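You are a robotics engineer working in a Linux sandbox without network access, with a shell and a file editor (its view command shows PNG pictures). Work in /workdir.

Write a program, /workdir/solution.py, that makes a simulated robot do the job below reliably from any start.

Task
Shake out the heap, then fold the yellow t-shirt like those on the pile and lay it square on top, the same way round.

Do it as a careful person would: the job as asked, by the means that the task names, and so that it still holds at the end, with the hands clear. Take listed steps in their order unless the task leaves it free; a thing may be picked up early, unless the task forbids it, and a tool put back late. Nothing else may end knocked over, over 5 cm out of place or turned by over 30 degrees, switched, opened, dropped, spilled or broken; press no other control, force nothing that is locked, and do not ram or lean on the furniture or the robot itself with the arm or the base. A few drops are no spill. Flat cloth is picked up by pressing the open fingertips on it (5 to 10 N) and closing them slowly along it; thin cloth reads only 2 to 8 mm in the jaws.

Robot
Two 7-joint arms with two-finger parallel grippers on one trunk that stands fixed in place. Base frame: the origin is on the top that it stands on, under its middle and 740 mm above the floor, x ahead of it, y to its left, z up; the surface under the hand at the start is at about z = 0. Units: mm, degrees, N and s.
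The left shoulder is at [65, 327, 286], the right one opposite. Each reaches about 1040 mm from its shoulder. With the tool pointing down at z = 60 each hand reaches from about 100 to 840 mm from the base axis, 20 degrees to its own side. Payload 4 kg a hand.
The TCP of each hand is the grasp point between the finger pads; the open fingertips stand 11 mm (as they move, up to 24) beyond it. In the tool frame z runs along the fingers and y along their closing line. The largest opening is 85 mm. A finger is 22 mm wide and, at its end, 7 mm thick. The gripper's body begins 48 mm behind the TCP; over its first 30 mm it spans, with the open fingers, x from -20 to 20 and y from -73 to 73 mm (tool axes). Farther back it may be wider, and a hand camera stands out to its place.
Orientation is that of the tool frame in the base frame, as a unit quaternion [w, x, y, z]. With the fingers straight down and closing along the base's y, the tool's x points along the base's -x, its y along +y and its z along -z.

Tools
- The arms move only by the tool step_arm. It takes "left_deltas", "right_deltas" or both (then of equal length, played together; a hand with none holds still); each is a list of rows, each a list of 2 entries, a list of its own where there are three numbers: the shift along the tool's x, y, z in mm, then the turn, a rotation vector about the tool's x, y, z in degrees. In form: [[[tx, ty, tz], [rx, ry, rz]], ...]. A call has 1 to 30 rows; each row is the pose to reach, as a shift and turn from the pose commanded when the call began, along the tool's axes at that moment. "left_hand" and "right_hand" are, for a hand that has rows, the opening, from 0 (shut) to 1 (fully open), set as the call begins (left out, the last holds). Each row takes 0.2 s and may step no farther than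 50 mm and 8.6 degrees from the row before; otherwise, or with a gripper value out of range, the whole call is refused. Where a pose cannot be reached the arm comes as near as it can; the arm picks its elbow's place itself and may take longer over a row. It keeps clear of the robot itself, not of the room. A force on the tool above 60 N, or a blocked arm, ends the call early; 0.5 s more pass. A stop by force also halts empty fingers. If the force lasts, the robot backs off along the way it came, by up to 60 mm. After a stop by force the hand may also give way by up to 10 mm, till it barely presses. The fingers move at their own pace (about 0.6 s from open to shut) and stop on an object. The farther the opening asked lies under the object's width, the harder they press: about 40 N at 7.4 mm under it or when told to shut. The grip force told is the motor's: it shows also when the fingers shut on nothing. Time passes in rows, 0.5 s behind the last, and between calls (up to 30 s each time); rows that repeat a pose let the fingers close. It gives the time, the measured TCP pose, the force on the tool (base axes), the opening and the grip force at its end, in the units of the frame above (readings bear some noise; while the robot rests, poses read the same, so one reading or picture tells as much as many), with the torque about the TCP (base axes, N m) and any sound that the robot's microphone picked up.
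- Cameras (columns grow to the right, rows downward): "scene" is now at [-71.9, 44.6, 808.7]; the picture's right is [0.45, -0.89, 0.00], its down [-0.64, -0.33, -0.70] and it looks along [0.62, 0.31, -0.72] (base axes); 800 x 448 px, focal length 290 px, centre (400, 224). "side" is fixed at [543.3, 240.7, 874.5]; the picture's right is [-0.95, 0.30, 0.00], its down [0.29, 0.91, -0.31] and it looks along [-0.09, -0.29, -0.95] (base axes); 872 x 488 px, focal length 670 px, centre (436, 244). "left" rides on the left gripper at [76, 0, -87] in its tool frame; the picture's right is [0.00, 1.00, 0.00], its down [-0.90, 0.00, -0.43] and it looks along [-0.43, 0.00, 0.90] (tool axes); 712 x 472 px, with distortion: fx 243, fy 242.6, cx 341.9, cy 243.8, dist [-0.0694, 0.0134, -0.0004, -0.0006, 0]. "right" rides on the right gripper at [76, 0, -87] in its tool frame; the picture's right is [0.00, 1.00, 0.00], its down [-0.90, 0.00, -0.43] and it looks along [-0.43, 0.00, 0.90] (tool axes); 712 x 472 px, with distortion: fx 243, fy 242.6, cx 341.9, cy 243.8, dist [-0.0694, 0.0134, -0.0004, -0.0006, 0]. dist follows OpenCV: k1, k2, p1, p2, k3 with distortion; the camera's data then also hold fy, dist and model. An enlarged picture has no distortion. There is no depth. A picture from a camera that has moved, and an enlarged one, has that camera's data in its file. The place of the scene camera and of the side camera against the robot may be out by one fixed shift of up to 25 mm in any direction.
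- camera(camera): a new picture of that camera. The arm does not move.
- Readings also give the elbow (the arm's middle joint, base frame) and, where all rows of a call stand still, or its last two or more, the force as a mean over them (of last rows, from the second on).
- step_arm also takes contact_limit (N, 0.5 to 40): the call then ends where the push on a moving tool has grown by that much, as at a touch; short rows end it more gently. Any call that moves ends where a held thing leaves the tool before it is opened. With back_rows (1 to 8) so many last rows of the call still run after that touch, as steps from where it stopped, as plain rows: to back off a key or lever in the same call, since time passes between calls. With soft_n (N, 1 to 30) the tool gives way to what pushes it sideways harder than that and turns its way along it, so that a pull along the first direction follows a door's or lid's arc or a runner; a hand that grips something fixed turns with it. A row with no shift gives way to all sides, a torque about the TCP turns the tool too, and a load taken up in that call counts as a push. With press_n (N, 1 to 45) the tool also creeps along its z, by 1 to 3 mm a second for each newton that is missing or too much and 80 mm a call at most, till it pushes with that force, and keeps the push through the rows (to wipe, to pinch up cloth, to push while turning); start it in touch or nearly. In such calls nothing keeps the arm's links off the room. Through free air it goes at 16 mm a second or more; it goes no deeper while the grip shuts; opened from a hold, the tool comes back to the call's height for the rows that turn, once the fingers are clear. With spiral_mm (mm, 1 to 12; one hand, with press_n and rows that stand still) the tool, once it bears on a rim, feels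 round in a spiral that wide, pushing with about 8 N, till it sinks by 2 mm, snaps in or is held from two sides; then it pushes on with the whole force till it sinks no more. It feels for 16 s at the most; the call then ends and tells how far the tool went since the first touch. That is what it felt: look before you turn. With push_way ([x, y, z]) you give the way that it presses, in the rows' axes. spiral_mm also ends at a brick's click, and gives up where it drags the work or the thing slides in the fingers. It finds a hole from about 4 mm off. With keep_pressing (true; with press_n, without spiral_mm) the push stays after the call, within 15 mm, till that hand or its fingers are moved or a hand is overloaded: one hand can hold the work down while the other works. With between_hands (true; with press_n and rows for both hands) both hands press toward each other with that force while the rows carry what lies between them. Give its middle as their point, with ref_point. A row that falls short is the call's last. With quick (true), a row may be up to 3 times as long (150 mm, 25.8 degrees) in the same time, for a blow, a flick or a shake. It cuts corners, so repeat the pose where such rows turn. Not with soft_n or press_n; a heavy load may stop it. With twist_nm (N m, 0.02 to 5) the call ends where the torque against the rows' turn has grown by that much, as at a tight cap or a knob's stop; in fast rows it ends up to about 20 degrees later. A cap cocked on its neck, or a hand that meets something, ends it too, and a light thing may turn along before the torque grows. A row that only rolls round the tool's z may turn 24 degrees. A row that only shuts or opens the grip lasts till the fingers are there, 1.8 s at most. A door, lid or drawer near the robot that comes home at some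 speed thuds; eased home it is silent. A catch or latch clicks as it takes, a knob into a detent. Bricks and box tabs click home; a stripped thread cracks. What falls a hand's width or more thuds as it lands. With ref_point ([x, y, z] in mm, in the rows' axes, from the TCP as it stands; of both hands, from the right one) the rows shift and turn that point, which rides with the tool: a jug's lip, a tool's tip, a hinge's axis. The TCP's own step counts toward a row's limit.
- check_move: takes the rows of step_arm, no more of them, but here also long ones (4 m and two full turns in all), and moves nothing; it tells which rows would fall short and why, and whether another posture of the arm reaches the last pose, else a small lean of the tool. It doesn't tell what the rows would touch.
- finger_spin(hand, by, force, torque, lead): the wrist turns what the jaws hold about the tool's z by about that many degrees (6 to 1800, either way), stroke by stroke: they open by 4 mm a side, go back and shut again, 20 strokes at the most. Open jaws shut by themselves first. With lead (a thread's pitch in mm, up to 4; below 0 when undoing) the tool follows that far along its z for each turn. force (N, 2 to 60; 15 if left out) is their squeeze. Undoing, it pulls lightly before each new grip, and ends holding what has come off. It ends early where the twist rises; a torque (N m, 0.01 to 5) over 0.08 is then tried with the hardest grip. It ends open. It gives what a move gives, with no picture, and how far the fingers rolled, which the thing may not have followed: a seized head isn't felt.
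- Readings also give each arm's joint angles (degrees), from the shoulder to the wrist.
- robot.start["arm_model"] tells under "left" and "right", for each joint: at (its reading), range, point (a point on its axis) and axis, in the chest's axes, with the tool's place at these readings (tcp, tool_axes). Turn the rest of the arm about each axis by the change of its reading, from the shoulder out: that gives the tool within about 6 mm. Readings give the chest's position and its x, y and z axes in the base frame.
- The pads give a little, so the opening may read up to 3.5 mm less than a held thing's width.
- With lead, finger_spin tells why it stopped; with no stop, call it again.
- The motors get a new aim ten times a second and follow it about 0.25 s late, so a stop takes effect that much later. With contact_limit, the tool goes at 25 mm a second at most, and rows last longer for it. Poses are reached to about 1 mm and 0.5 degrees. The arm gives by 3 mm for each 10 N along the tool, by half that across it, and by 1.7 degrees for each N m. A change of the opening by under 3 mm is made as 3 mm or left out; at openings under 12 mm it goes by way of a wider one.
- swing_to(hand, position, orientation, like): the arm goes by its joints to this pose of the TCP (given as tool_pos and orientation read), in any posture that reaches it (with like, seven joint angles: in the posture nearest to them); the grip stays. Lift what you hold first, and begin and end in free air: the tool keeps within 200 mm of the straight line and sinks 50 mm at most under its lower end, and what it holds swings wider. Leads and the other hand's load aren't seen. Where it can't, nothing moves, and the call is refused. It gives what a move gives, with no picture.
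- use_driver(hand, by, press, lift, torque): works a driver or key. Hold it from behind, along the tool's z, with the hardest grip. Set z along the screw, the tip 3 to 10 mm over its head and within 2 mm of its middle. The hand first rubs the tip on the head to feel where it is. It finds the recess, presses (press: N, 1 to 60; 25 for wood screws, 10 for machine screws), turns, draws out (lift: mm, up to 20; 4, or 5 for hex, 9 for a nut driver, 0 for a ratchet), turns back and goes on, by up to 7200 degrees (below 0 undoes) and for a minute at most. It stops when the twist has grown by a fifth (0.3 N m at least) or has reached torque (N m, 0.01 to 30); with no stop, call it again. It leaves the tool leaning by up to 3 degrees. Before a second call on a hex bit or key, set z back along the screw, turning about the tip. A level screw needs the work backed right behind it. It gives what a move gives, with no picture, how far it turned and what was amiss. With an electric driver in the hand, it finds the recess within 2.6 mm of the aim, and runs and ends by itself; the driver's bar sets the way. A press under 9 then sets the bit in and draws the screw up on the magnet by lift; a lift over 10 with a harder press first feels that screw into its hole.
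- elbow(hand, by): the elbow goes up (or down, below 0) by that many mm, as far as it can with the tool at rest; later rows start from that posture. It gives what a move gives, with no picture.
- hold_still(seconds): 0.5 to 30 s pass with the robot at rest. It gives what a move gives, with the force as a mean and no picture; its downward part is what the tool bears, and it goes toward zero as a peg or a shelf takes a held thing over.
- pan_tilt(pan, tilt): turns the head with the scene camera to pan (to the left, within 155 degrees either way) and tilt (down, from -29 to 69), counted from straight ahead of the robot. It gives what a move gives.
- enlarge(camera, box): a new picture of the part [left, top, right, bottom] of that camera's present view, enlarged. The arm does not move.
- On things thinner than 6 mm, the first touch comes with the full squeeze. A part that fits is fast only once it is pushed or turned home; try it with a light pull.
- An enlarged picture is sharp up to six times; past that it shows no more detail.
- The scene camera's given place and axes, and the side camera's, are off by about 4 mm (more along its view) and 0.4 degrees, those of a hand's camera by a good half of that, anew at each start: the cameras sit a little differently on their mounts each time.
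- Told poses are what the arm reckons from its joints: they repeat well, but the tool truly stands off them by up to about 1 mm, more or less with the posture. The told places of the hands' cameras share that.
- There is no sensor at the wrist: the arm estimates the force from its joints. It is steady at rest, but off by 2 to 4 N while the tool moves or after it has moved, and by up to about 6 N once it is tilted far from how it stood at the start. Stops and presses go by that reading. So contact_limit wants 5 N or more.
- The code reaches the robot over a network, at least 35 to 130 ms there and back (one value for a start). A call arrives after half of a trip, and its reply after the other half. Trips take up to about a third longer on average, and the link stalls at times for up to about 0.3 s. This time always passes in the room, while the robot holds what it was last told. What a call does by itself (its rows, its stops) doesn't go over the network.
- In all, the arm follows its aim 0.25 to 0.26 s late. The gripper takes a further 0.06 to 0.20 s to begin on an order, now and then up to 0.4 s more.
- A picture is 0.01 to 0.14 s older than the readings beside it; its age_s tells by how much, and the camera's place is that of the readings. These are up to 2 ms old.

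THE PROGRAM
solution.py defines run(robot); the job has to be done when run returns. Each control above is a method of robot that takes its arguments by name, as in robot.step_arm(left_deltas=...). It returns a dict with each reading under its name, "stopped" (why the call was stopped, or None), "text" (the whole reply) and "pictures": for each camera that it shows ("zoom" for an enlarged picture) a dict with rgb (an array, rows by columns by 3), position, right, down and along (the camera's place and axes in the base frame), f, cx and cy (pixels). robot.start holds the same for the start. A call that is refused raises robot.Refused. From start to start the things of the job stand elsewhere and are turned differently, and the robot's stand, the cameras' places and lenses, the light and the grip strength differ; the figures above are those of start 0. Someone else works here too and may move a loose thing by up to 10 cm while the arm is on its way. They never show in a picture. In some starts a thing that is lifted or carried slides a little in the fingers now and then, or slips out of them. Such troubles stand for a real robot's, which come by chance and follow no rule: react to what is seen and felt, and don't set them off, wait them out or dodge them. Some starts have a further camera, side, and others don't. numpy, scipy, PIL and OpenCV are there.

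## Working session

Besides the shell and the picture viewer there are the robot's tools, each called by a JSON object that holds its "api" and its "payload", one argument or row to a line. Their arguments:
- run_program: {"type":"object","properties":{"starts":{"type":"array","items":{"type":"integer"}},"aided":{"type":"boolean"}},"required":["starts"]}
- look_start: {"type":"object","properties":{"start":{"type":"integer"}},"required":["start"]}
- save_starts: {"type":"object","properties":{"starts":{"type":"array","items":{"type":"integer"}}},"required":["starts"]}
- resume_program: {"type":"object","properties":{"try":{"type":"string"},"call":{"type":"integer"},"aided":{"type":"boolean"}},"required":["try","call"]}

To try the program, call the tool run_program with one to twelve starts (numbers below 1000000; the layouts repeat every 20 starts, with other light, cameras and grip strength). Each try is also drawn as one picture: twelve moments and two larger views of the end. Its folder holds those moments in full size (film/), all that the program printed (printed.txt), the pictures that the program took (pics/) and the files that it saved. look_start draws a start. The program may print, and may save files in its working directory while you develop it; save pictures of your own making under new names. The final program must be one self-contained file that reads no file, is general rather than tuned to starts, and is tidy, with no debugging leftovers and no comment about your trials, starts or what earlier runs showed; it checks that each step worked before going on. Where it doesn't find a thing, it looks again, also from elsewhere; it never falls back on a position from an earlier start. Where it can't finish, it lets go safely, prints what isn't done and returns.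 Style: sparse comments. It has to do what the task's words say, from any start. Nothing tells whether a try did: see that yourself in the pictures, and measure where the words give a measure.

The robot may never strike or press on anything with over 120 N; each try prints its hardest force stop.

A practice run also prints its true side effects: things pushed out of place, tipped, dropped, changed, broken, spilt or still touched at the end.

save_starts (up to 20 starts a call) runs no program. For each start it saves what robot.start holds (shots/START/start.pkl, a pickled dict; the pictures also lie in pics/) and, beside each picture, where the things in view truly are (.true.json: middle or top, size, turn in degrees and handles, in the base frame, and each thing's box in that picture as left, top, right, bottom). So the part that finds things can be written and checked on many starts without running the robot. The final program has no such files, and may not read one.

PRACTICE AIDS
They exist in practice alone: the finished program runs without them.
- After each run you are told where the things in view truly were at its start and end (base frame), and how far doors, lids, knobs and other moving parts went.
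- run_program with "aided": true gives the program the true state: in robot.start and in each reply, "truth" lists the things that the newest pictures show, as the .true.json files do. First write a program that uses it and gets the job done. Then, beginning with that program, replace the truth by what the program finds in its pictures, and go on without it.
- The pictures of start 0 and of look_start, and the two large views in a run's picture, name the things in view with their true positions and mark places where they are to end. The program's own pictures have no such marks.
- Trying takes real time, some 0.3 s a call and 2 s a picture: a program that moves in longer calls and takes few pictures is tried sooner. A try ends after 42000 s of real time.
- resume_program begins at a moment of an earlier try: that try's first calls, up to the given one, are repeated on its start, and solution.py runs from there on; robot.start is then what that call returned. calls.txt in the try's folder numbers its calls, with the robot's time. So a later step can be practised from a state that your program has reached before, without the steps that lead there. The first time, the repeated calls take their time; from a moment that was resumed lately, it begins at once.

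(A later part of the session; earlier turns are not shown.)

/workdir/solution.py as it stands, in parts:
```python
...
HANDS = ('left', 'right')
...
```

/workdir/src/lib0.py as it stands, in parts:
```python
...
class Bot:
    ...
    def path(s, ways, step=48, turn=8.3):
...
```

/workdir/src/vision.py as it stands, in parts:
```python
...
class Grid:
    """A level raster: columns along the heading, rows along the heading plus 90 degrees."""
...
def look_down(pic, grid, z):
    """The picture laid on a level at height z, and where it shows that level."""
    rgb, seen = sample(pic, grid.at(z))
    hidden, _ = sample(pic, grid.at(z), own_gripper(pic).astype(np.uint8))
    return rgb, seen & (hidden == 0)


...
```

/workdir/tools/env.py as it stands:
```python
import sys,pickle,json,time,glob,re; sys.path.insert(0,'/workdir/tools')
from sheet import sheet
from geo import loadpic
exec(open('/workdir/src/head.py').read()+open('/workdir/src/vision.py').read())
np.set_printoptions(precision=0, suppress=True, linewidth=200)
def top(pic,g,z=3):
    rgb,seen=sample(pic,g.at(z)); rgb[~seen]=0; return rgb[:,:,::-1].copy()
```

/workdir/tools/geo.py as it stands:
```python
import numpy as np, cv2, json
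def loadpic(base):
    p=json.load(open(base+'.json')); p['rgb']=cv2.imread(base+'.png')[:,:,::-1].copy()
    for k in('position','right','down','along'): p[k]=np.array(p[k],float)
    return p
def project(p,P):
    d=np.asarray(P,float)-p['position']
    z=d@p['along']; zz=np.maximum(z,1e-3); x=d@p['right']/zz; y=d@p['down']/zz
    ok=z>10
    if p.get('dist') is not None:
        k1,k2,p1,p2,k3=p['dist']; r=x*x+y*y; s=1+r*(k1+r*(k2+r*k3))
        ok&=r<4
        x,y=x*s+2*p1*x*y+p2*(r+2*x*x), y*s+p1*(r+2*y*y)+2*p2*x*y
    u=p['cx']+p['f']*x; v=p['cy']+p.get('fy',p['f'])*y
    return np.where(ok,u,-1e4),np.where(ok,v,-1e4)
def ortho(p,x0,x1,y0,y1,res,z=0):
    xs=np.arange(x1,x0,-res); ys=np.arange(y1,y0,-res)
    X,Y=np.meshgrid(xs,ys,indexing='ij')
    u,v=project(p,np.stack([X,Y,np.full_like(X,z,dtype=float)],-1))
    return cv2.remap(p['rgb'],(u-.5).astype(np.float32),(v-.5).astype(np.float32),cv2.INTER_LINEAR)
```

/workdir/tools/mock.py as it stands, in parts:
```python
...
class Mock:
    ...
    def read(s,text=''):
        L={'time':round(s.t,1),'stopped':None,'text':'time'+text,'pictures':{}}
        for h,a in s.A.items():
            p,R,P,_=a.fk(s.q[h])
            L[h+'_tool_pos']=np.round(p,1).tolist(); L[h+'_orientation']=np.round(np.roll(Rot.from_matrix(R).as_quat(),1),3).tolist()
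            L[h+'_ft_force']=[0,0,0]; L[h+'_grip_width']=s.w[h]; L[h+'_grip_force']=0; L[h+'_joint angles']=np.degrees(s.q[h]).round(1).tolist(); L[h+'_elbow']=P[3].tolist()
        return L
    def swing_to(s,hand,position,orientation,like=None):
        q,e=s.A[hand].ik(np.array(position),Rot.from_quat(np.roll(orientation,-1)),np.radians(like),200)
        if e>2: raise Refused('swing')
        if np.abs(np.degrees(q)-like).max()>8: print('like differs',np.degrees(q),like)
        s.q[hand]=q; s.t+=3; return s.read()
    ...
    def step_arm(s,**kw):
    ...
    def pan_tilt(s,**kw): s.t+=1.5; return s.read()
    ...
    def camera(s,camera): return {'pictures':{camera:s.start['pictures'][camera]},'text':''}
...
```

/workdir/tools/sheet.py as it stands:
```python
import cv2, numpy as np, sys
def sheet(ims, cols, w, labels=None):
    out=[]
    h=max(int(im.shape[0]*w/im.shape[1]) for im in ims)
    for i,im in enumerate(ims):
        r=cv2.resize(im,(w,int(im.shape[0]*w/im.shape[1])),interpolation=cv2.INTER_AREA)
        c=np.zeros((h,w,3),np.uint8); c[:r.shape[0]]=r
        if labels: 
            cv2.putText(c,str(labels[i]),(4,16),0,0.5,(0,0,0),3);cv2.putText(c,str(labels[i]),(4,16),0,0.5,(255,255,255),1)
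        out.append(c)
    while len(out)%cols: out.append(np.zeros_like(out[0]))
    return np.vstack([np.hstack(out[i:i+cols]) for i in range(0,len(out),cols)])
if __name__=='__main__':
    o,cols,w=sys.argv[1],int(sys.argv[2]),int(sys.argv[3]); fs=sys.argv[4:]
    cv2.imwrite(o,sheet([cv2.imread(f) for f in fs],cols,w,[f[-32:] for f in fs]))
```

View /workdir/v/a.png

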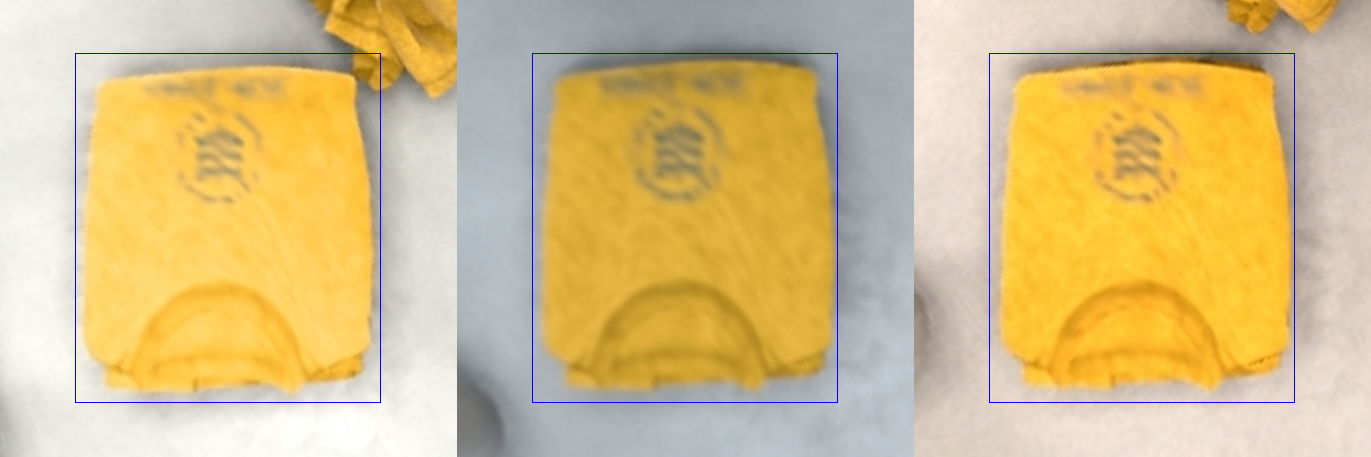

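```bash
cd /workdir
cat > src/head.py <<'E'
import itertools

import cv2
import numpy as np
from scipy import ndimage as ndi, optimize
from scipy.spatial.transform import Rotation as Rot

UP = np.array([0.0, 0.0, 1.0])


def vec(*parts):
    return np.hstack(parts).astype(float)


def norm(v):
    return np.linalg.norm(v, axis=-1)


def unit(v):
    return np.asarray(v, float) / (norm(v) + 1e-9)


def way(degrees):
    return np.array([np.cos(np.radians(degrees)), np.sin(np.radians(degrees))])


def bearing(v):
    return np.degrees(np.arctan2(v[1], v[0]))


def across(v):
    return np.array([-v[1], v[0]])


def wrap(degrees, span=360.0):
    return (degrees + span / 2) % span - span / 2


E
cat > src/motion.py <<'E'
# ---------------------------------------------------------------- arms

LEFT, RIGHT = HANDS = ('left', 'right')
OTHER = {LEFT: RIGHT, RIGHT: LEFT}
TIP = 24.0  # the shut fingertips stand this far beyond the TCP
WRIST_PLAY = 158.0


def pose(xy, z, yaw, lean=(0, 0)):
    """Place of the shut fingertips, bearing of the camera's side, and the fingers' lean as a level vector in degrees."""
    return vec(xy[:2], z, yaw, lean)


def pointing(lean):
    angle = norm(lean)[..., None]
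    return np.concatenate([np.radians(lean) * np.sinc(angle / 180), -np.cos(np.radians(angle))], -1)


class Arms:
    def __init__(self, robot):
        self.robot, self.now = robot, robot.start
        self.shoulder, self.links, self.pose = {}, {}, {}
        for hand in HANDS:
            model = robot.start['arm_model'][hand]
            joints = np.array(model['point']) + robot.start['chest position']
            self.shoulder[hand] = vec(joints[0][:2], joints[1][2])
            ends = np.vstack([joints[[1, 3, 5]], vec(model['tcp']) + robot.start['chest position']])
            self.links[hand] = norm(np.diff(ends, axis=0)) + [0, 0, TIP]
            self.pose[hand] = self.read_pose(hand, 0)

    def turn(self, hand):
        return Rot.from_quat(np.roll(self.now[hand + '_orientation'], -1))

    def tip(self, hand):
        return vec(self.now[hand + '_tool_pos']) + self.turn(hand).apply(UP * TIP)

    def width(self, hand):
        return self.now[hand + '_grip_width']

    def force(self, hand):
        return vec(self.now[hand + '_ft_force'])

    def read_pose(self, hand, near):
        fingers = self.turn(hand).apply(UP)
        lean = unit(fingers[:2]) * np.degrees(np.arccos(np.clip(-fingers[2], -1, 1)))
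        level = Rot.from_rotvec(vec(across(lean), 0), degrees=True) * self.turn(hand)
        return vec(self.tip(hand), near + wrap(bearing(level.apply([1, 0, 0])) - near), lean)

    def at(self, hand, xy=None, z=None, yaw=None, lean=None):
        """The hand's present pose with these parts changed."""
        p = self.pose[hand]
        return pose(*[old if new is None else new for old, new in zip((p[:2], p[2], p[3], p[4:]), (xy, z, yaw, lean))])

    def heading(self, hand, p):
        return bearing(vec(p)[:2] - self.shoulder[hand][:2])

    def plain(self, hand, xy, z):
        return pose(xy, z, self.heading(hand, xy))

    def bends(self, hand, p, lean):
        """Turn of the arm, then its shoulder, elbow and wrist angles, with the elbow uppermost."""
        upper, fore, tool = self.links[hand]
        fingers = pointing(lean)
        d = p[:3] - tool * fingers - self.shoulder[hand]
        r, z = norm(d[..., :2]), d[..., 2]
        elbow = np.arccos(np.clip((r * r + z * z - upper ** 2 - fore ** 2) / (2 * upper * fore), -1, 1))
        shoulder = np.arctan2(r, z) - np.arctan2(fore * np.sin(elbow), upper + fore * np.cos(elbow))
        outward = (d[..., :2] * fingers[..., :2]).sum(-1) / r
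        wrist = np.arccos(outward * np.sin(shoulder + elbow) + fingers[..., 2] * np.cos(shoulder + elbow))
        return np.degrees([np.arctan2(d[..., 1], d[..., 0]), shoulder, elbow, wrist])

    def reaching_lean(self, hand, p, along=None, limit=100):
        """The lean nearest to the pose's own, changed along one bearing, with which the arm gets there."""
        heading = self.heading(hand, p)
        changes = np.arange(-limit, limit, .5)
        leans = p[4:] + changes[np.argsort(np.abs(changes)), None] * way(heading if along is None else along)
        turn, _, elbow, wrist = self.bends(hand, p, leans)
        good = (elbow > 28) & (elbow < 139) & (wrist < 106) & (np.abs(wrap(turn - heading)) < 60)
        return leans[good.argmax()] if good.any() else None

    def orientation(self, hand, p):
        lean = self.reaching_lean(hand, p)
        lean = p[4:] if lean is None else lean
        heading = self.heading(hand, p)
        yaw = np.clip(p[3], heading - WRIST_PLAY, heading + WRIST_PLAY)
        return Rot.from_rotvec(vec(-across(lean), 0), degrees=True) * Rot.from_euler('ZX', [yaw, 180], degrees=True)

    def swing(self, hand, p):
        turn, shoulder, elbow, wrist = self.bends(hand, p, self.reaching_lean(hand, p))
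        side = 1 if hand == RIGHT else -1
        like = vec(side * turn, shoulder, 0, elbow, 0, wrist, wrap(turn - p[3]))
        orientation = self.orientation(hand, p)
        self.now = self.robot.swing_to(hand=hand, position=(p[:3] - orientation.apply(UP * TIP)).tolist(),
                                       orientation=np.roll(orientation.as_quat(), 1).tolist(), like=like.tolist())
        self.pose[hand] = p

    def aimed(self, hand):
        """The TCP's commanded place and turn: a pressing tool stands back from its aim."""
        fingers = self.turn(hand).apply(UP)
        push = -self.force(hand) @ fingers
        return vec(self.now[hand + '_tool_pos']) + fingers * .3 * push * (push > 5), self.turn(hand)

    def rows(self, ways, step, twist):
        """Cuts a list of {hand: pose} into rows of TCP places and turns, no longer than step and twist."""
        hands = [h for h in HANDS if any(h in w for w in ways)]
        at = {h: self.pose[h] for h in hands}
        rows = [{h: self.aimed(h) for h in hands}]
        for goal in ways:
            goal = {h: goal.get(h, at[h]) for h in hands}
            fine = [rows[-1]]
            n = int(max(np.abs(goal[h] - at[h]).max() for h in hands) / 12) + 1
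            for k in np.arange(1, n + 1) / n:
                poses = {h: at[h] + (goal[h] - at[h]) * k for h in hands}
                turns = {h: self.orientation(h, p) for h, p in poses.items()}
                fine.append({h: (poses[h][:3] - turns[h].apply(UP * TIP), turns[h]) for h in hands})
            cost = np.cumsum([0] + [max(max(norm(b[h][0] - a[h][0]) / step,
                                            np.degrees((a[h][1].inv() * b[h][1]).magnitude()) / twist)
                                        for h in hands) + 1e-6 for a, b in zip(fine, fine[1:])])
            for c in np.linspace(0, cost[-1], int(np.ceil(cost[-1])) + 1)[1:]:
                i = min(np.searchsorted(cost, c), n)
                a, b, k = fine[i - 1], fine[i], (c - cost[i - 1]) / (cost[i] - cost[i - 1])
                rows.append({h: (a[h][0] + k * (b[h][0] - a[h][0]),
                                 a[h][1] * Rot.from_rotvec(k * (a[h][1].inv() * b[h][1]).as_rotvec())) for h in hands})
            at = goal
        return rows[1:], at

    def deltas(self, rows):
        call = {}
        for hand in rows[0]:
            origin, turn = self.aimed(hand)
            call[hand + '_deltas'] = [[turn.inv().apply(r[hand][0] - origin).tolist(),
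                                       (turn.inv() * r[hand][1]).as_rotvec(degrees=True).tolist()] for r in rows]
        return call

    def move(self, *ways, step=46, grip=None, **options):
        """Runs through the poses, with the openings (mm) set first; tells whether the hands got to the last."""
        grip = grip or {}
        ways = [{**{h: self.pose[h] for h in grip}, **(ways[0] if ways else {})}, *ways[1:]]
        if step > 48:
            options['quick'] = True
        rows, goal = self.rows(ways, step, 16 if step > 48 else 8)
        for first in range(0, len(rows), 30):
            part = rows[first:first + 30]
            self.now = self.robot.step_arm(**self.deltas(part), **{h + '_hand': w / 85 for h, w in grip.items()}, **options)
            if self.now['stopped'] or any(norm(self.aimed(h)[0] - part[-1][h][0]) > 8 for h in goal):
                break
        arrived = all(norm(self.tip(h) - goal[h][:3]) < 14 for h in goal)
        for hand, p in goal.items():
            self.pose[hand] = p if arrived else self.read_pose(hand, p[3])
        return arrived

    def viewpoint(self, hand, target, z=400):
        """A pose from which the hand's camera has the target in the middle of its free view."""
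        heading = self.heading(hand, target)
        for tilt in sorted(np.arange(-30, 60, 2.0), key=lambda t: abs(t - 6)):
            s, c = np.sin(np.radians(tilt)), np.cos(np.radians(tilt))
            back = 76 * c - 111 * s + (z + 76 * s + 111 * c) * np.tan(np.radians(tilt - 6))
            p = pose(target[:2] - way(heading) * back, z, heading, way(heading) * tilt)
            out = (p[:2] - self.shoulder[hand][:2]) @ way(heading)
            if out > 230 and self.reaching_lean(hand, p, limit=.5) is not None:
                return p
        return self.plain(hand, self.shoulder[hand][:2] + way(heading) * 300, z)

    def picture(self, camera):
        return self.robot.camera(camera=camera)['pictures'][camera]


E
cat > src/devlog.py <<'E'
import time, pickle, sys, traceback
np.set_printoptions(precision=0, suppress=True, linewidth=200)
LOGFILE = None
def log(*a):
    global LOGFILE
    LOGFILE = LOGFILE or open('log.txt', 'w')
    print(*a, file=LOGFILE, flush=True)
class Logged:
    def __init__(s, robot):
        s.r = robot; s.start = robot.start; s.Refused = robot.Refused; s.t0 = time.time(); s.n = 0; s.truth = None; s.all = robot.start.get('truth')
        s.keep(robot.start)
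    def keep(s, r):
        T = [t for t in r.get('truth') or [] if 'own_corners' in t]
        if T: s.truth = T[0]
        return bool(T)
    def __getattr__(s, name):
        def call(**kw):
            L = getattr(s.r, name)(**kw); s.n += 1
            who = [f.name for f in traceback.extract_stack()[:-1] if f.name[0] not in '<_' and f.name not in ('move', 'picture', 'call', 'run', 'swing', 'go')][-2:]
            if name in ('camera', 'enlarge'):
                if s.keep(L): log(f"  #{s.n} {name} {kw['camera']} truth", np.array(s.truth['own_corners']).astype(int).tolist(), np.array(s.truth['neck']).astype(int).tolist(), s.truth['lies_open'], s.truth['top_z'])
                else: log(f"  #{s.n} {name} {kw['camera']}")
            elif name == 'check_move': log(f"  #{s.n} check", {k: v for k, v in L.items() if k != 'pictures'})
            elif 'time' in L:
                ex = [l for l in L['text'].split('\n') if not l.startswith(('left_', 'right_', 'chest', 'head', 'time', 'left joints', 'right joints'))]
                n = len(kw.get('left_deltas') or kw.get('right_deltas') or [])
                hs = [h for h in ('left', 'right') if h + '_deltas' in kw or kw.get('hand') == h]
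                log(f"  #{s.n} t={L['time']} {'/'.join(who)} {name if name != 'step_arm' else n}", *[f"{h[0].upper()}{vec(L[h+'_tool_pos'])} F{vec(L[h+'_ft_force'])} w{L[h+'_grip_width']} q{vec(L[h+'_joint angles'])}" for h in hs], 'STOP ' + str(L['stopped']) if L['stopped'] else '', 'NOTE ' + str(ex) if ex else '')
            return L
        return call
E
cat > src/e4.py <<'E'
def run(robot):
    robot = Logged(robot); A = Arms(robot)
    A.swing(LEFT, pose((330, 330), 420, 0)); A.swing(RIGHT, pose((330, -330), 420, 0))
    A.now = robot.pan_tilt(pan=0, tilt=55)
    A.move({LEFT: A.viewpoint(LEFT, vec(330, 330), 450), RIGHT: A.viewpoint(RIGHT, vec(330, -250), 450)}, step=100)
    for c in ('scene', LEFT, RIGHT): A.picture(c)
    A.move({LEFT: A.viewpoint(LEFT, vec(650, 200), 450), RIGHT: A.viewpoint(RIGHT, vec(620, -200), 450)}, step=100)
    for c in (LEFT, RIGHT): A.picture(c)
    def check(*ways):
        rows, _ = A.rows(ways, 140, 25)
        try: robot.check_move(**A.deltas(rows))
        except robot.Refused as e: log('refused', e)
    for d in (200, 160, 140, 120, 90):
        log('gap', d); check({LEFT: pose((450, d / 2), 200, -90), RIGHT: pose((450, -d / 2), 200, -90)})
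    for d in (260, 220, 190, 160):
        log('gap facing', d); check({LEFT: pose((450, d / 2), 200, -90), RIGHT: pose((450, -d / 2), 200, 90)})
    for x, y, c in ((170, 566, 123), (152, 438, 117), (166, 387, 127), (100, 178, 137), (234, 575, 125), (223, 324, 149)):
        for tilt in (0, 30, 50):
            e = way(c - 90); r = vec(x, y)
            log('pile', x, y, c, tilt)
            check({LEFT: pose(r + e * 190 - way(c) * 250, 280, c - 180), RIGHT: pose(r - way(c) * 250, 280, c - 40, way(c) * tilt)}, {LEFT: pose(r + e * 190, 50, c - 180), RIGHT: pose(r, 50, c - 40, way(c) * tilt)})
E
cat src/head.py src/devlog.py src/vision.py src/motion.py src/e4.py > solution.py
cat > /tmp/m.py <<'E'
import sys; sys.path[:0]=['/workdir','/workdir/tools']
import solution, mock
mock.Mock.check_move=lambda s,**k:{'text':'ok'}
solution.run(mock.Mock(0))
E
cd /tmp && python /tmp/m.py && head -12 /tmp/log.txt
```

```text
  #1 t=3  swing_to L[330. 330. 444.] F[0. 0. 0.] w85.0 q[-0. -6.  0. 87.  0. 99.  0.]  
  #2 t=6  swing_to R[ 330. -330.  444.] F[0. 0. 0.] w85.0 q[-0. -6.  0. 87.  0. 99.  0.]  
  #3 t=7.5  pan_tilt  
  #4 t=8.4  2 L[296. 330. 474.] F[0. 0. 0.] w85.0 q[ -0. -11.   0.  85.   0. 103.   0.] R[ 282. -264.  474.] F[0. 0. 0.] w85.0 q[  6. -13.  -7.  87.  -2. 102.   3.]  
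  #5 camera scene
  #6 camera left
  #7 camera right
  #8 t=9.7  3 L[568. 218. 474.] F[0. 0. 0.] w85.0 q[ 10.  26.  -6.  42.   3. 104.  -2.] R[ 555. -215.  473.] F[0. 0. 0.] w85.0 q[ 10.  26.  -5.  42.   3. 106.  -1.]  
  #9 camera left
  #10 camera right
gap 200
  #11 check {'text': 'ok'}
```

{"api": "run_program", "payload": {
  "starts": [0,1,2,3,4,5,6,7,8,9]
}}

```text
start 0: the program ran to its end; ended at 23 s after 37 calls; force stops 0; side effects: none; picture: runs/005_start0/film.png
truly, at the start (base frame, mm): yellow t-shirt middle [623.0, 85.0, 35.0], its own corners (two of the hem, then the upper outer ends) [[676.0, 146.0, 2.0], [643.0, 75.0, 1.0], [535.0, 133.0, 1.0], [717.0, 88.0, 3.0]], the middle of its top edge [525.0, 44.0, 2.0], 18% lying open; folded yellow t-shirt middle [329.0, 371.0, 31.0], turned 59.0 degrees; folded yellow t-shirt middle [322.0, 368.0, 10.0], turned 57.0 degrees
truly, at the end (base frame, mm): yellow t-shirt middle [623.0, 85.0, 35.0], its own corners (two of the hem, then the upper outer ends) [[676.0, 146.0, 2.0], [643.0, 75.0, 1.0], [535.0, 133.0, 1.0], [717.0, 88.0, 3.0]], the middle of its top edge [525.0, 44.0, 2.0], 18% lying open

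start 1: the program ran to its end; ended at 23 s after 37 calls; force stops 0; side effects: none; picture: runs/005_start1/film.png
truly, at the start (base frame, mm): yellow t-shirt middle [666.0, 207.0, 35.0], its own corners (two of the hem, then the upper outer ends) [[702.0, 279.0, 2.0], [688.0, 202.0, 1.0], [568.0, 231.0, 1.0], [757.0, 233.0, 3.0]], the middle of its top edge [581.0, 143.0, 2.0], 17% lying open; folded yellow t-shirt middle [354.0, 420.0, 31.0], turned 50.0 degrees; folded yellow t-shirt middle [348.0, 419.0, 10.0], turned 48.0 degrees
truly, at the end (base frame, mm): yellow t-shirt middle [666.0, 207.0, 35.0], its own corners (two of the hem, then the upper outer ends) [[702.0, 279.0, 2.0], [688.0, 202.0, 1.0], [568.0, 231.0, 1.0], [757.0, 233.0, 3.0]], the middle of its top edge [581.0, 143.0, 2.0], 17% lying open

start 2: the program ran to its end; ended at 22 s after 37 calls; force stops 0; side effects: none; picture: runs/005_start2/film.png
truly, at the start (base frame, mm): yellow t-shirt middle [638.0, 301.0, 35.0], its own corners (two of the hem, then the upper outer ends) [[707.0, 343.0, 2.0], [654.0, 284.0, 1.0], [568.0, 373.0, 1.0], [729.0, 275.0, 3.0]], the middle of its top edge [532.0, 291.0, 2.0], 17% lying open; folded yellow t-shirt middle [350.0, 575.0, 31.0], turned 35.0 degrees; folded yellow t-shirt middle [354.0, 580.0, 10.0], turned 33.0 degrees
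truly, at the end (base frame, mm): yellow t-shirt middle [638.0, 301.0, 35.0], its own corners (two of the hem, then the upper outer ends) [[707.0, 343.0, 2.0], [654.0, 284.0, 1.0], [568.0, 373.0, 1.0], [729.0, 275.0, 3.0]], the middle of its top edge [532.0, 291.0, 2.0], 17% lying open

start 3: the program ran to its end; ended at 23 s after 37 calls; force stops 0; side effects: none; picture: runs/005_start3/film.png
truly, at the start (base frame, mm): yellow t-shirt middle [537.0, 203.0, 35.0], its own corners (two of the hem, then the upper outer ends) [[590.0, 264.0, 2.0], [558.0, 193.0, 1.0], [449.0, 251.0, 1.0], [632.0, 206.0, 3.0]], the middle of its top edge [439.0, 162.0, 2.0], 17% lying open; folded yellow t-shirt middle [267.0, 421.0, 31.0], turned 27.0 degrees; folded yellow t-shirt middle [267.0, 422.0, 10.0], turned 25.0 degrees
truly, at the end (base frame, mm): yellow t-shirt middle [537.0, 203.0, 35.0], its own corners (two of the hem, then the upper outer ends) [[590.0, 264.0, 2.0], [558.0, 193.0, 1.0], [449.0, 251.0, 1.0], [632.0, 206.0, 3.0]], the middle of its top edge [439.0, 162.0, 2.0], 17% lying open

start 4: the program ran to its end; ended at 22 s after 37 calls; force stops 0; side effects: none; picture: runs/005_start4/film.png
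truly, at the start (base frame, mm): yellow t-shirt middle [469.0, -51.0, 35.0], its own corners (two of the hem, then the upper outer ends) [[503.0, 22.0, 2.0], [491.0, -56.0, 1.0], [371.0, -30.0, 1.0], [559.0, -22.0, 3.0]], the middle of its top edge [386.0, -118.0, 2.0], 18% lying open; folded yellow t-shirt middle [188.0, 134.0, 31.0], turned 18.0 degrees; folded yellow t-shirt middle [183.0, 131.0, 10.0], turned 16.0 degrees
truly, at the end (base frame, mm): yellow t-shirt middle [469.0, -51.0, 35.0], its own corners (two of the hem, then the upper outer ends) [[503.0, 22.0, 2.0], [491.0, -56.0, 1.0], [371.0, -30.0, 1.0], [559.0, -22.0, 3.0]], the middle of its top edge [386.0, -118.0, 2.0], 18% lying open

start 5: the program ran to its end; ended at 23 s after 37 calls; force stops 0; side effects: none; picture: runs/005_start5/film.png
truly, at the start (base frame, mm): yellow t-shirt middle [412.0, -22.0, 35.0], its own corners (two of the hem, then the upper outer ends) [[466.0, 37.0, 2.0], [432.0, -33.0, 1.0], [325.0, 28.0, 1.0], [506.0, -22.0, 3.0]], the middle of its top edge [312.0, -60.0, 2.0], 17% lying open; folded yellow t-shirt middle [219.0, 154.0, 31.0], turned 39.0 degrees; folded yellow t-shirt middle [222.0, 157.0, 10.0], turned 38.0 degrees
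truly, at the end (base frame, mm): yellow t-shirt middle [412.0, -22.0, 35.0], its own corners (two of the hem, then the upper outer ends) [[466.0, 37.0, 2.0], [432.0, -33.0, 1.0], [325.0, 28.0, 1.0], [506.0, -22.0, 3.0]], the middle of its top edge [312.0, -60.0, 2.0], 17% lying open

start 6: the program ran to its end; ended at 23 s after 37 calls; force stops 0; side effects: none; picture: runs/005_start6/film.png
truly, at the start (base frame, mm): yellow t-shirt middle [393.0, -457.0, 35.0], its own corners (two of the hem, then the upper outer ends) [[448.0, -517.0, 2.0], [380.0, -477.0, 1.0], [450.0, -375.0, 1.0], [386.0, -552.0, 3.0]], the middle of its top edge [364.0, -355.0, 2.0], 17% lying open; folded yellow t-shirt middle [583.0, -187.0, 31.0], turned -35.0 degrees; folded yellow t-shirt middle [580.0, -180.0, 10.0], turned -36.0 degrees
truly, at the end (base frame, mm): yellow t-shirt middle [393.0, -457.0, 35.0], its own corners (two of the hem, then the upper outer ends) [[448.0, -517.0, 2.0], [380.0, -477.0, 1.0], [450.0, -375.0, 1.0], [386.0, -552.0, 3.0]], the middle of its top edge [364.0, -355.0, 2.0], 17% lying open; folded yellow t-shirt middle [583.0, -187.0, 31.0], turned -35.0 degrees

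start 7: the program ran to its end; ended at 22 s after 37 calls; force stops 0; side effects: none; picture: runs/005_start7/film.png
truly, at the start (base frame, mm): yellow t-shirt middle [527.0, 269.0, 35.0], its own corners (two of the hem, then the upper outer ends) [[580.0, 330.0, 2.0], [548.0, 258.0, 1.0], [439.0, 315.0, 1.0], [622.0, 272.0, 3.0]], the middle of its top edge [430.0, 227.0, 2.0], 17% lying open; folded yellow t-shirt middle [282.0, 391.0, 31.0], turned 37.0 degrees; folded yellow t-shirt middle [286.0, 395.0, 10.0], turned 35.0 degrees
truly, at the end (base frame, mm): yellow t-shirt middle [527.0, 269.0, 35.0], its own corners (two of the hem, then the upper outer ends) [[580.0, 330.0, 2.0], [548.0, 258.0, 1.0], [439.0, 315.0, 1.0], [622.0, 272.0, 3.0]], the middle of its top edge [430.0, 227.0, 2.0], 17% lying open

start 8: the program ran to its end; ended at 22 s after 37 calls; force stops 0; side effects: none; picture: runs/005_start8/film.png
truly, at the start (base frame, mm): yellow t-shirt middle [480.0, -55.0, 35.0], its own corners (two of the hem, then the upper outer ends) [[528.0, 10.0, 2.0], [502.0, -64.0, 1.0], [389.0, -15.0, 1.0], [575.0, -45.0, 3.0]], the middle of its top edge [386.0, -104.0, 2.0], 17% lying open; folded yellow t-shirt middle [214.0, 202.0, 31.0], turned 47.0 degrees; folded yellow t-shirt middle [211.0, 201.0, 10.0], turned 46.0 degrees
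truly, at the end (base frame, mm): yellow t-shirt middle [480.0, -55.0, 35.0], its own corners (two of the hem, then the upper outer ends) [[528.0, 10.0, 2.0], [502.0, -64.0, 1.0], [389.0, -15.0, 1.0], [575.0, -45.0, 3.0]], the middle of its top edge [386.0, -104.0, 2.0], 17% lying open

start 9: the program ran to its end; ended at 24 s after 37 calls; force stops 0; side effects: none; picture: runs/005_start9/film.png
truly, at the start (base frame, mm): yellow t-shirt middle [518.0, 326.0, 35.0], its own corners (two of the hem, then the upper outer ends) [[581.0, 378.0, 2.0], [537.0, 313.0, 1.0], [440.0, 389.0, 1.0], [612.0, 314.0, 3.0]], the middle of its top edge [415.0, 303.0, 2.0], 17% lying open; folded yellow t-shirt middle [315.0, 524.0, 31.0], turned 40.0 degrees; folded yellow t-shirt middle [317.0, 527.0, 10.0], turned 39.0 degrees
truly, at the end (base frame, mm): yellow t-shirt middle [518.0, 326.0, 35.0], its own corners (two of the hem, then the upper outer ends) [[581.0, 378.0, 2.0], [537.0, 313.0, 1.0], [440.0, 389.0, 1.0], [612.0, 314.0, 3.0]], the middle of its top edge [415.0, 303.0, 2.0], 17% lying open
```

{"api": "run_program", "payload": {
  "starts": [14,16,18,19,26,36]
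}}

```text
start 14: the program ran to its end; ended at 23 s after 37 calls; force stops 0; side effects: none; picture: runs/006_start14/film.png
truly, at the start (base frame, mm): yellow t-shirt middle [468.0, -64.0, 35.0], its own corners (two of the hem, then the upper outer ends) [[533.0, -17.0, 2.0], [486.0, -79.0, 1.0], [393.0, 2.0, 1.0], [561.0, -83.0, 3.0]], the middle of its top edge [363.0, -82.0, 2.0], 17% lying open; folded yellow t-shirt middle [215.0, 146.0, 31.0], turned 51.0 degrees; folded yellow t-shirt middle [208.0, 144.0, 10.0], turned 50.0 degrees
truly, at the end (base frame, mm): yellow t-shirt middle [468.0, -64.0, 35.0], its own corners (two of the hem, then the upper outer ends) [[533.0, -17.0, 2.0], [486.0, -79.0, 1.0], [393.0, 2.0, 1.0], [561.0, -83.0, 3.0]], the middle of its top edge [363.0, -82.0, 2.0], 17% lying open

start 16: the program ran to its end; ended at 24 s after 37 calls; force stops 0; side effects: none; picture: runs/006_start16/film.png
truly, at the start (base frame, mm): yellow t-shirt middle [229.0, -511.0, 35.0], its own corners (two of the hem, then the upper outer ends) [[296.0, -556.0, 2.0], [221.0, -533.0, 1.0], [264.0, -418.0, 1.0], [244.0, -605.0, 3.0]], the middle of its top edge [175.0, -419.0, 2.0], 17% lying open; folded yellow t-shirt middle [447.0, -184.0, 31.0], turned -42.0 degrees; folded yellow t-shirt middle [447.0, -179.0, 10.0], turned -43.0 degrees
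truly, at the end (base frame, mm): yellow t-shirt middle [229.0, -511.0, 35.0], its own corners (two of the hem, then the upper outer ends) [[296.0, -556.0, 2.0], [221.0, -533.0, 1.0], [264.0, -418.0, 1.0], [244.0, -605.0, 3.0]], the middle of its top edge [175.0, -419.0, 2.0], 17% lying open

start 18: the program ran to its end; ended at 26 s after 37 calls; force stops 0; side effects: none; picture: runs/006_start18/film.png
truly, at the start (base frame, mm): yellow t-shirt middle [490.0, 256.0, 35.0], its own corners (two of the hem, then the upper outer ends) [[538.0, 321.0, 2.0], [511.0, 247.0, 1.0], [399.0, 297.0, 1.0], [584.0, 266.0, 3.0]], the middle of its top edge [395.0, 208.0, 2.0], 17% lying open; folded yellow t-shirt middle [347.0, 447.0, 31.0], turned 49.0 degrees; folded yellow t-shirt middle [341.0, 447.0, 10.0], turned 47.0 degrees
truly, at the end (base frame, mm): yellow t-shirt middle [490.0, 256.0, 35.0], its own corners (two of the hem, then the upper outer ends) [[538.0, 321.0, 2.0], [511.0, 247.0, 1.0], [399.0, 297.0, 1.0], [584.0, 266.0, 3.0]], the middle of its top edge [395.0, 208.0, 2.0], 17% lying open

start 19: the program ran to its end; ended at 23 s after 37 calls; force stops 0; side effects: none; picture: runs/006_start19/film.png
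truly, at the start (base frame, mm): yellow t-shirt middle [554.0, 319.0, 35.0], its own corners (two of the hem, then the upper outer ends) [[594.0, 389.0, 2.0], [576.0, 313.0, 1.0], [458.0, 348.0, 1.0], [646.0, 341.0, 3.0]], the middle of its top edge [466.0, 259.0, 2.0], 17% lying open; folded yellow t-shirt middle [286.0, 562.0, 31.0], turned 33.0 degrees; folded yellow t-shirt middle [290.0, 566.0, 10.0], turned 31.0 degrees
truly, at the end (base frame, mm): yellow t-shirt middle [554.0, 319.0, 35.0], its own corners (two of the hem, then the upper outer ends) [[594.0, 389.0, 2.0], [576.0, 313.0, 1.0], [458.0, 348.0, 1.0], [646.0, 341.0, 3.0]], the middle of its top edge [466.0, 259.0, 2.0], 17% lying open

start 26: the program ran to its end; ended at 25 s after 37 calls; force stops 0; side effects: none; picture: runs/006_start26/film.png
truly, at the start (base frame, mm): yellow t-shirt middle [393.0, -457.0, 35.0], its own corners (two of the hem, then the upper outer ends) [[448.0, -517.0, 2.0], [380.0, -477.0, 1.0], [450.0, -375.0, 1.0], [386.0, -552.0, 3.0]], the middle of its top edge [364.0, -355.0, 2.0], 17% lying open; folded yellow t-shirt middle [583.0, -187.0, 31.0], turned -35.0 degrees; folded yellow t-shirt middle [580.0, -180.0, 10.0], turned -36.0 degrees
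truly, at the end (base frame, mm): yellow t-shirt middle [393.0, -457.0, 35.0], its own corners (two of the hem, then the upper outer ends) [[448.0, -517.0, 2.0], [380.0, -477.0, 1.0], [450.0, -375.0, 1.0], [386.0, -552.0, 3.0]], the middle of its top edge [364.0, -355.0, 2.0], 17% lying open; folded yellow t-shirt middle [583.0, -187.0, 31.0], turned -35.0 degrees

start 36: the program ran to its end; ended at 23 s after 37 calls; force stops 0; side effects: none; picture: runs/006_start36/film.png
truly, at the start (base frame, mm): yellow t-shirt middle [229.0, -511.0, 35.0], its own corners (two of the hem, then the upper outer ends) [[296.0, -556.0, 2.0], [221.0, -533.0, 1.0], [264.0, -418.0, 1.0], [244.0, -605.0, 3.0]], the middle of its top edge [175.0, -419.0, 2.0], 17% lying open; folded yellow t-shirt middle [447.0, -184.0, 31.0], turned -42.0 degrees; folded yellow t-shirt middle [447.0, -179.0, 10.0], turned -43.0 degrees
truly, at the end (base frame, mm): yellow t-shirt middle [229.0, -511.0, 35.0], its own corners (two of the hem, then the upper outer ends) [[296.0, -556.0, 2.0], [221.0, -533.0, 1.0], [264.0, -418.0, 1.0], [244.0, -605.0, 3.0]], the middle of its top edge [175.0, -419.0, 2.0], 17% lying open
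```

```bash
cd /workdir; ls runs/005_start0 runs/005_start0/pics; sed -n 1,34p runs/005_start0/log.txt | cut -c1-700
```

```text
runs/005_start0:
calls.txt
film
film.png
log.txt
pics
printed.txt
solution.py

runs/005_start0/pics:
000_left.json
000_left.png
000_right.json
000_right.png
000_scene.json
000_scene.png
000_side.json
000_side.png
007_scene.json
007_scene.png
008_left.json
008_left.png
009_right.json
009_right.png
011_left.json
011_left.png
012_right.json
012_right.png
  #1 t=7.5  swing_to L[330. 330. 444.] F[-2. -1.  1.] w85.2 q[ 4. -6.  4. 87.  0. 99. -0.]  
  #2 t=15.2  swing_to R[ 330. -330.  444.] F[-0. -0.  0.] w85.2 q[-2. -6. -1. 86. -0. 99.  0.]  
  #3 t=16.6  pan_tilt  
  #4 t=17.8  2 L[296. 330. 474.] F[-0. -0.  0.] w85.2 q[ -0. -11.   0.  85.  -0. 103.   0.] R[ 282. -265.  474.] F[-0.  1. -1.] w85.2 q[  4. -13.  -8.  86.  -2. 102.   4.]  
  #5 camera scene
  #6 camera left
  #7 camera right
  #8 t=19.6  3 L[569. 218. 472.] F[-4.  1.  1.] w85.2 q[ 10.  27.  -6.  41.   3. 104.  -2.] R[ 555. -214.  474.] F[0. 1. 0.] w85.2 q[  9.  26.  -8.  42.   4. 106.  -2.]  
  #9 camera left
  #10 camera right
gap 200
  #11 check {'stopped': None, 'text': 'every row is in reach', 'every row is in reach': ''}
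gap 160
  #12 check {'stopped': None, 'text': 'every row is in reach', 'every row is in reach': ''}
gap 140
  #13 check {'stopped': None, 'text': 'every row is in reach', 'every row is in reach': ''}
gap 120
  #14 check {'stopped': None, 'text': 'every row is in reach', 'every row is in reach': ''}
gap 90
  #15 check {'stopped': None, 'text': 'left hand would fall short: row 5 (row 5: the arm would meet the other arm; short by 19.0 mm and 5.0 degrees; another posture of the arm reaches the last pose)', 'left hand would fall short': 'row 5 (row 5: the arm would meet the other arm; short by 19.0 mm and 5.0 degrees; another posture of the arm reaches the last pose)'}
gap facing 260
  #16 check {'stopped': None, 'text': 'every row is in reach', 'every row is in reach': ''}
gap facing 220
  #17 check {'stopped': None, 'text': 'every row is in reach', 'every row is in reach': ''}
gap facing 190
  #18 check {'stopped': None, 'text': 'every row is in reach', 'every row is in reach': ''}
gap facing 160
  #19 check {'stopped': None, 'text': 'every row is in reach', 'every row is in reach': ''}
pile 170 566 123 0
  #20 check {'stopped': None, 'text': 'right hand would fall short: row 8 (row 8: the arm would meet the other arm; short by 20.0 mm and 2.0 degrees; no clear posture reaches the last pose from here; it does with the tool turned by [12.0, 7.0, 6.0] degrees about the base axes)', 'right hand would fall short': 'row 8 (row 8: the arm would meet the other arm; short by 20.0 mm and 2.0 degrees; no clear posture reaches the last pose from here; it does with the tool turned by [12.0, 7.0, 6.0] degrees about the base axes)'}
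pile 170 566 123 30
  #21 check {'stopped': None, 'text': 'every row is in reach', 'every row is in reach': ''}
pile 170 566 123 50
  #22 check {'stopped': None, 'text': 'every row is in reach', 'every row is in reach': ''}
```

```bash
cd /workdir && sed -n 35,70p runs/005_start0/log.txt | sed "s/', '.*//; s/{'stopped': None, 'text': //" | paste - - | cut -c1-330; cat > /tmp/l.py <<'E'
exec(open('tools/env.py').read())
ims=[]
for d in ('005_start6','006_start16','006_start26','006_start36','006_start18','005_start4'):
    for f in ('007_scene','008_left','011_left','012_right'):
        p=loadpic(f'runs/{d}/pics/{f}')
        g=Grid((330,0),750,4,90); o,seen=look_down(p,g,0); o=o[:,:,::-1].copy(); o[~seen]//=3
        ims.append(o)
cv2.imwrite('v/a.png',sheet(ims,8,250))
E
python /tmp/l.py
```

```text
pile 152 438 117 0	  #23 check 'every row is in reach
pile 152 438 117 30	  #24 check 'every row is in reach
pile 152 438 117 50	  #25 check 'every row is in reach
pile 166 387 127 0	  #26 check "right hand would fall short: row 7 (row 7: the arm would meet the robot's body; short by 61.0 mm and 2.0 degrees; no clear posture reaches the last pose from here)", 'right hand would fall short': "row 7 (row 7: the arm would meet the robot's body; short by 61.0 mm and 2.0 degrees; no clear postur
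pile 166 387 127 30	  #27 check "right hand would fall short: row 7 (row 7: the arm would meet the robot's body; short by 8.0 mm and 0.0 degrees; no clear posture reaches the last pose from here; it does with the tool turned by [2.0, 14.0, 6.0] degrees about the base axes)", 'right hand would fall short': "row 7 (row 7: the arm 
pile 166 387 127 50	  #28 check 'every row is in reach
pile 100 178 137 0	  #29 check 'every row is in reach
pile 100 178 137 30	  #30 check 'every row is in reach
pile 100 178 137 50	  #31 check 'every row is in reach
pile 234 575 125 0	  #32 check 'every row is in reach
pile 234 575 125 30	  #33 check 'every row is in reach
pile 234 575 125 50	  #34 check 'every row is in reach
pile 223 324 149 0	  #35 check 'every row is in reach
pile 223 324 149 30	  #36 check 'every row is in reach
pile 223 324 149 50	  #37 check 'every row is in reach
```

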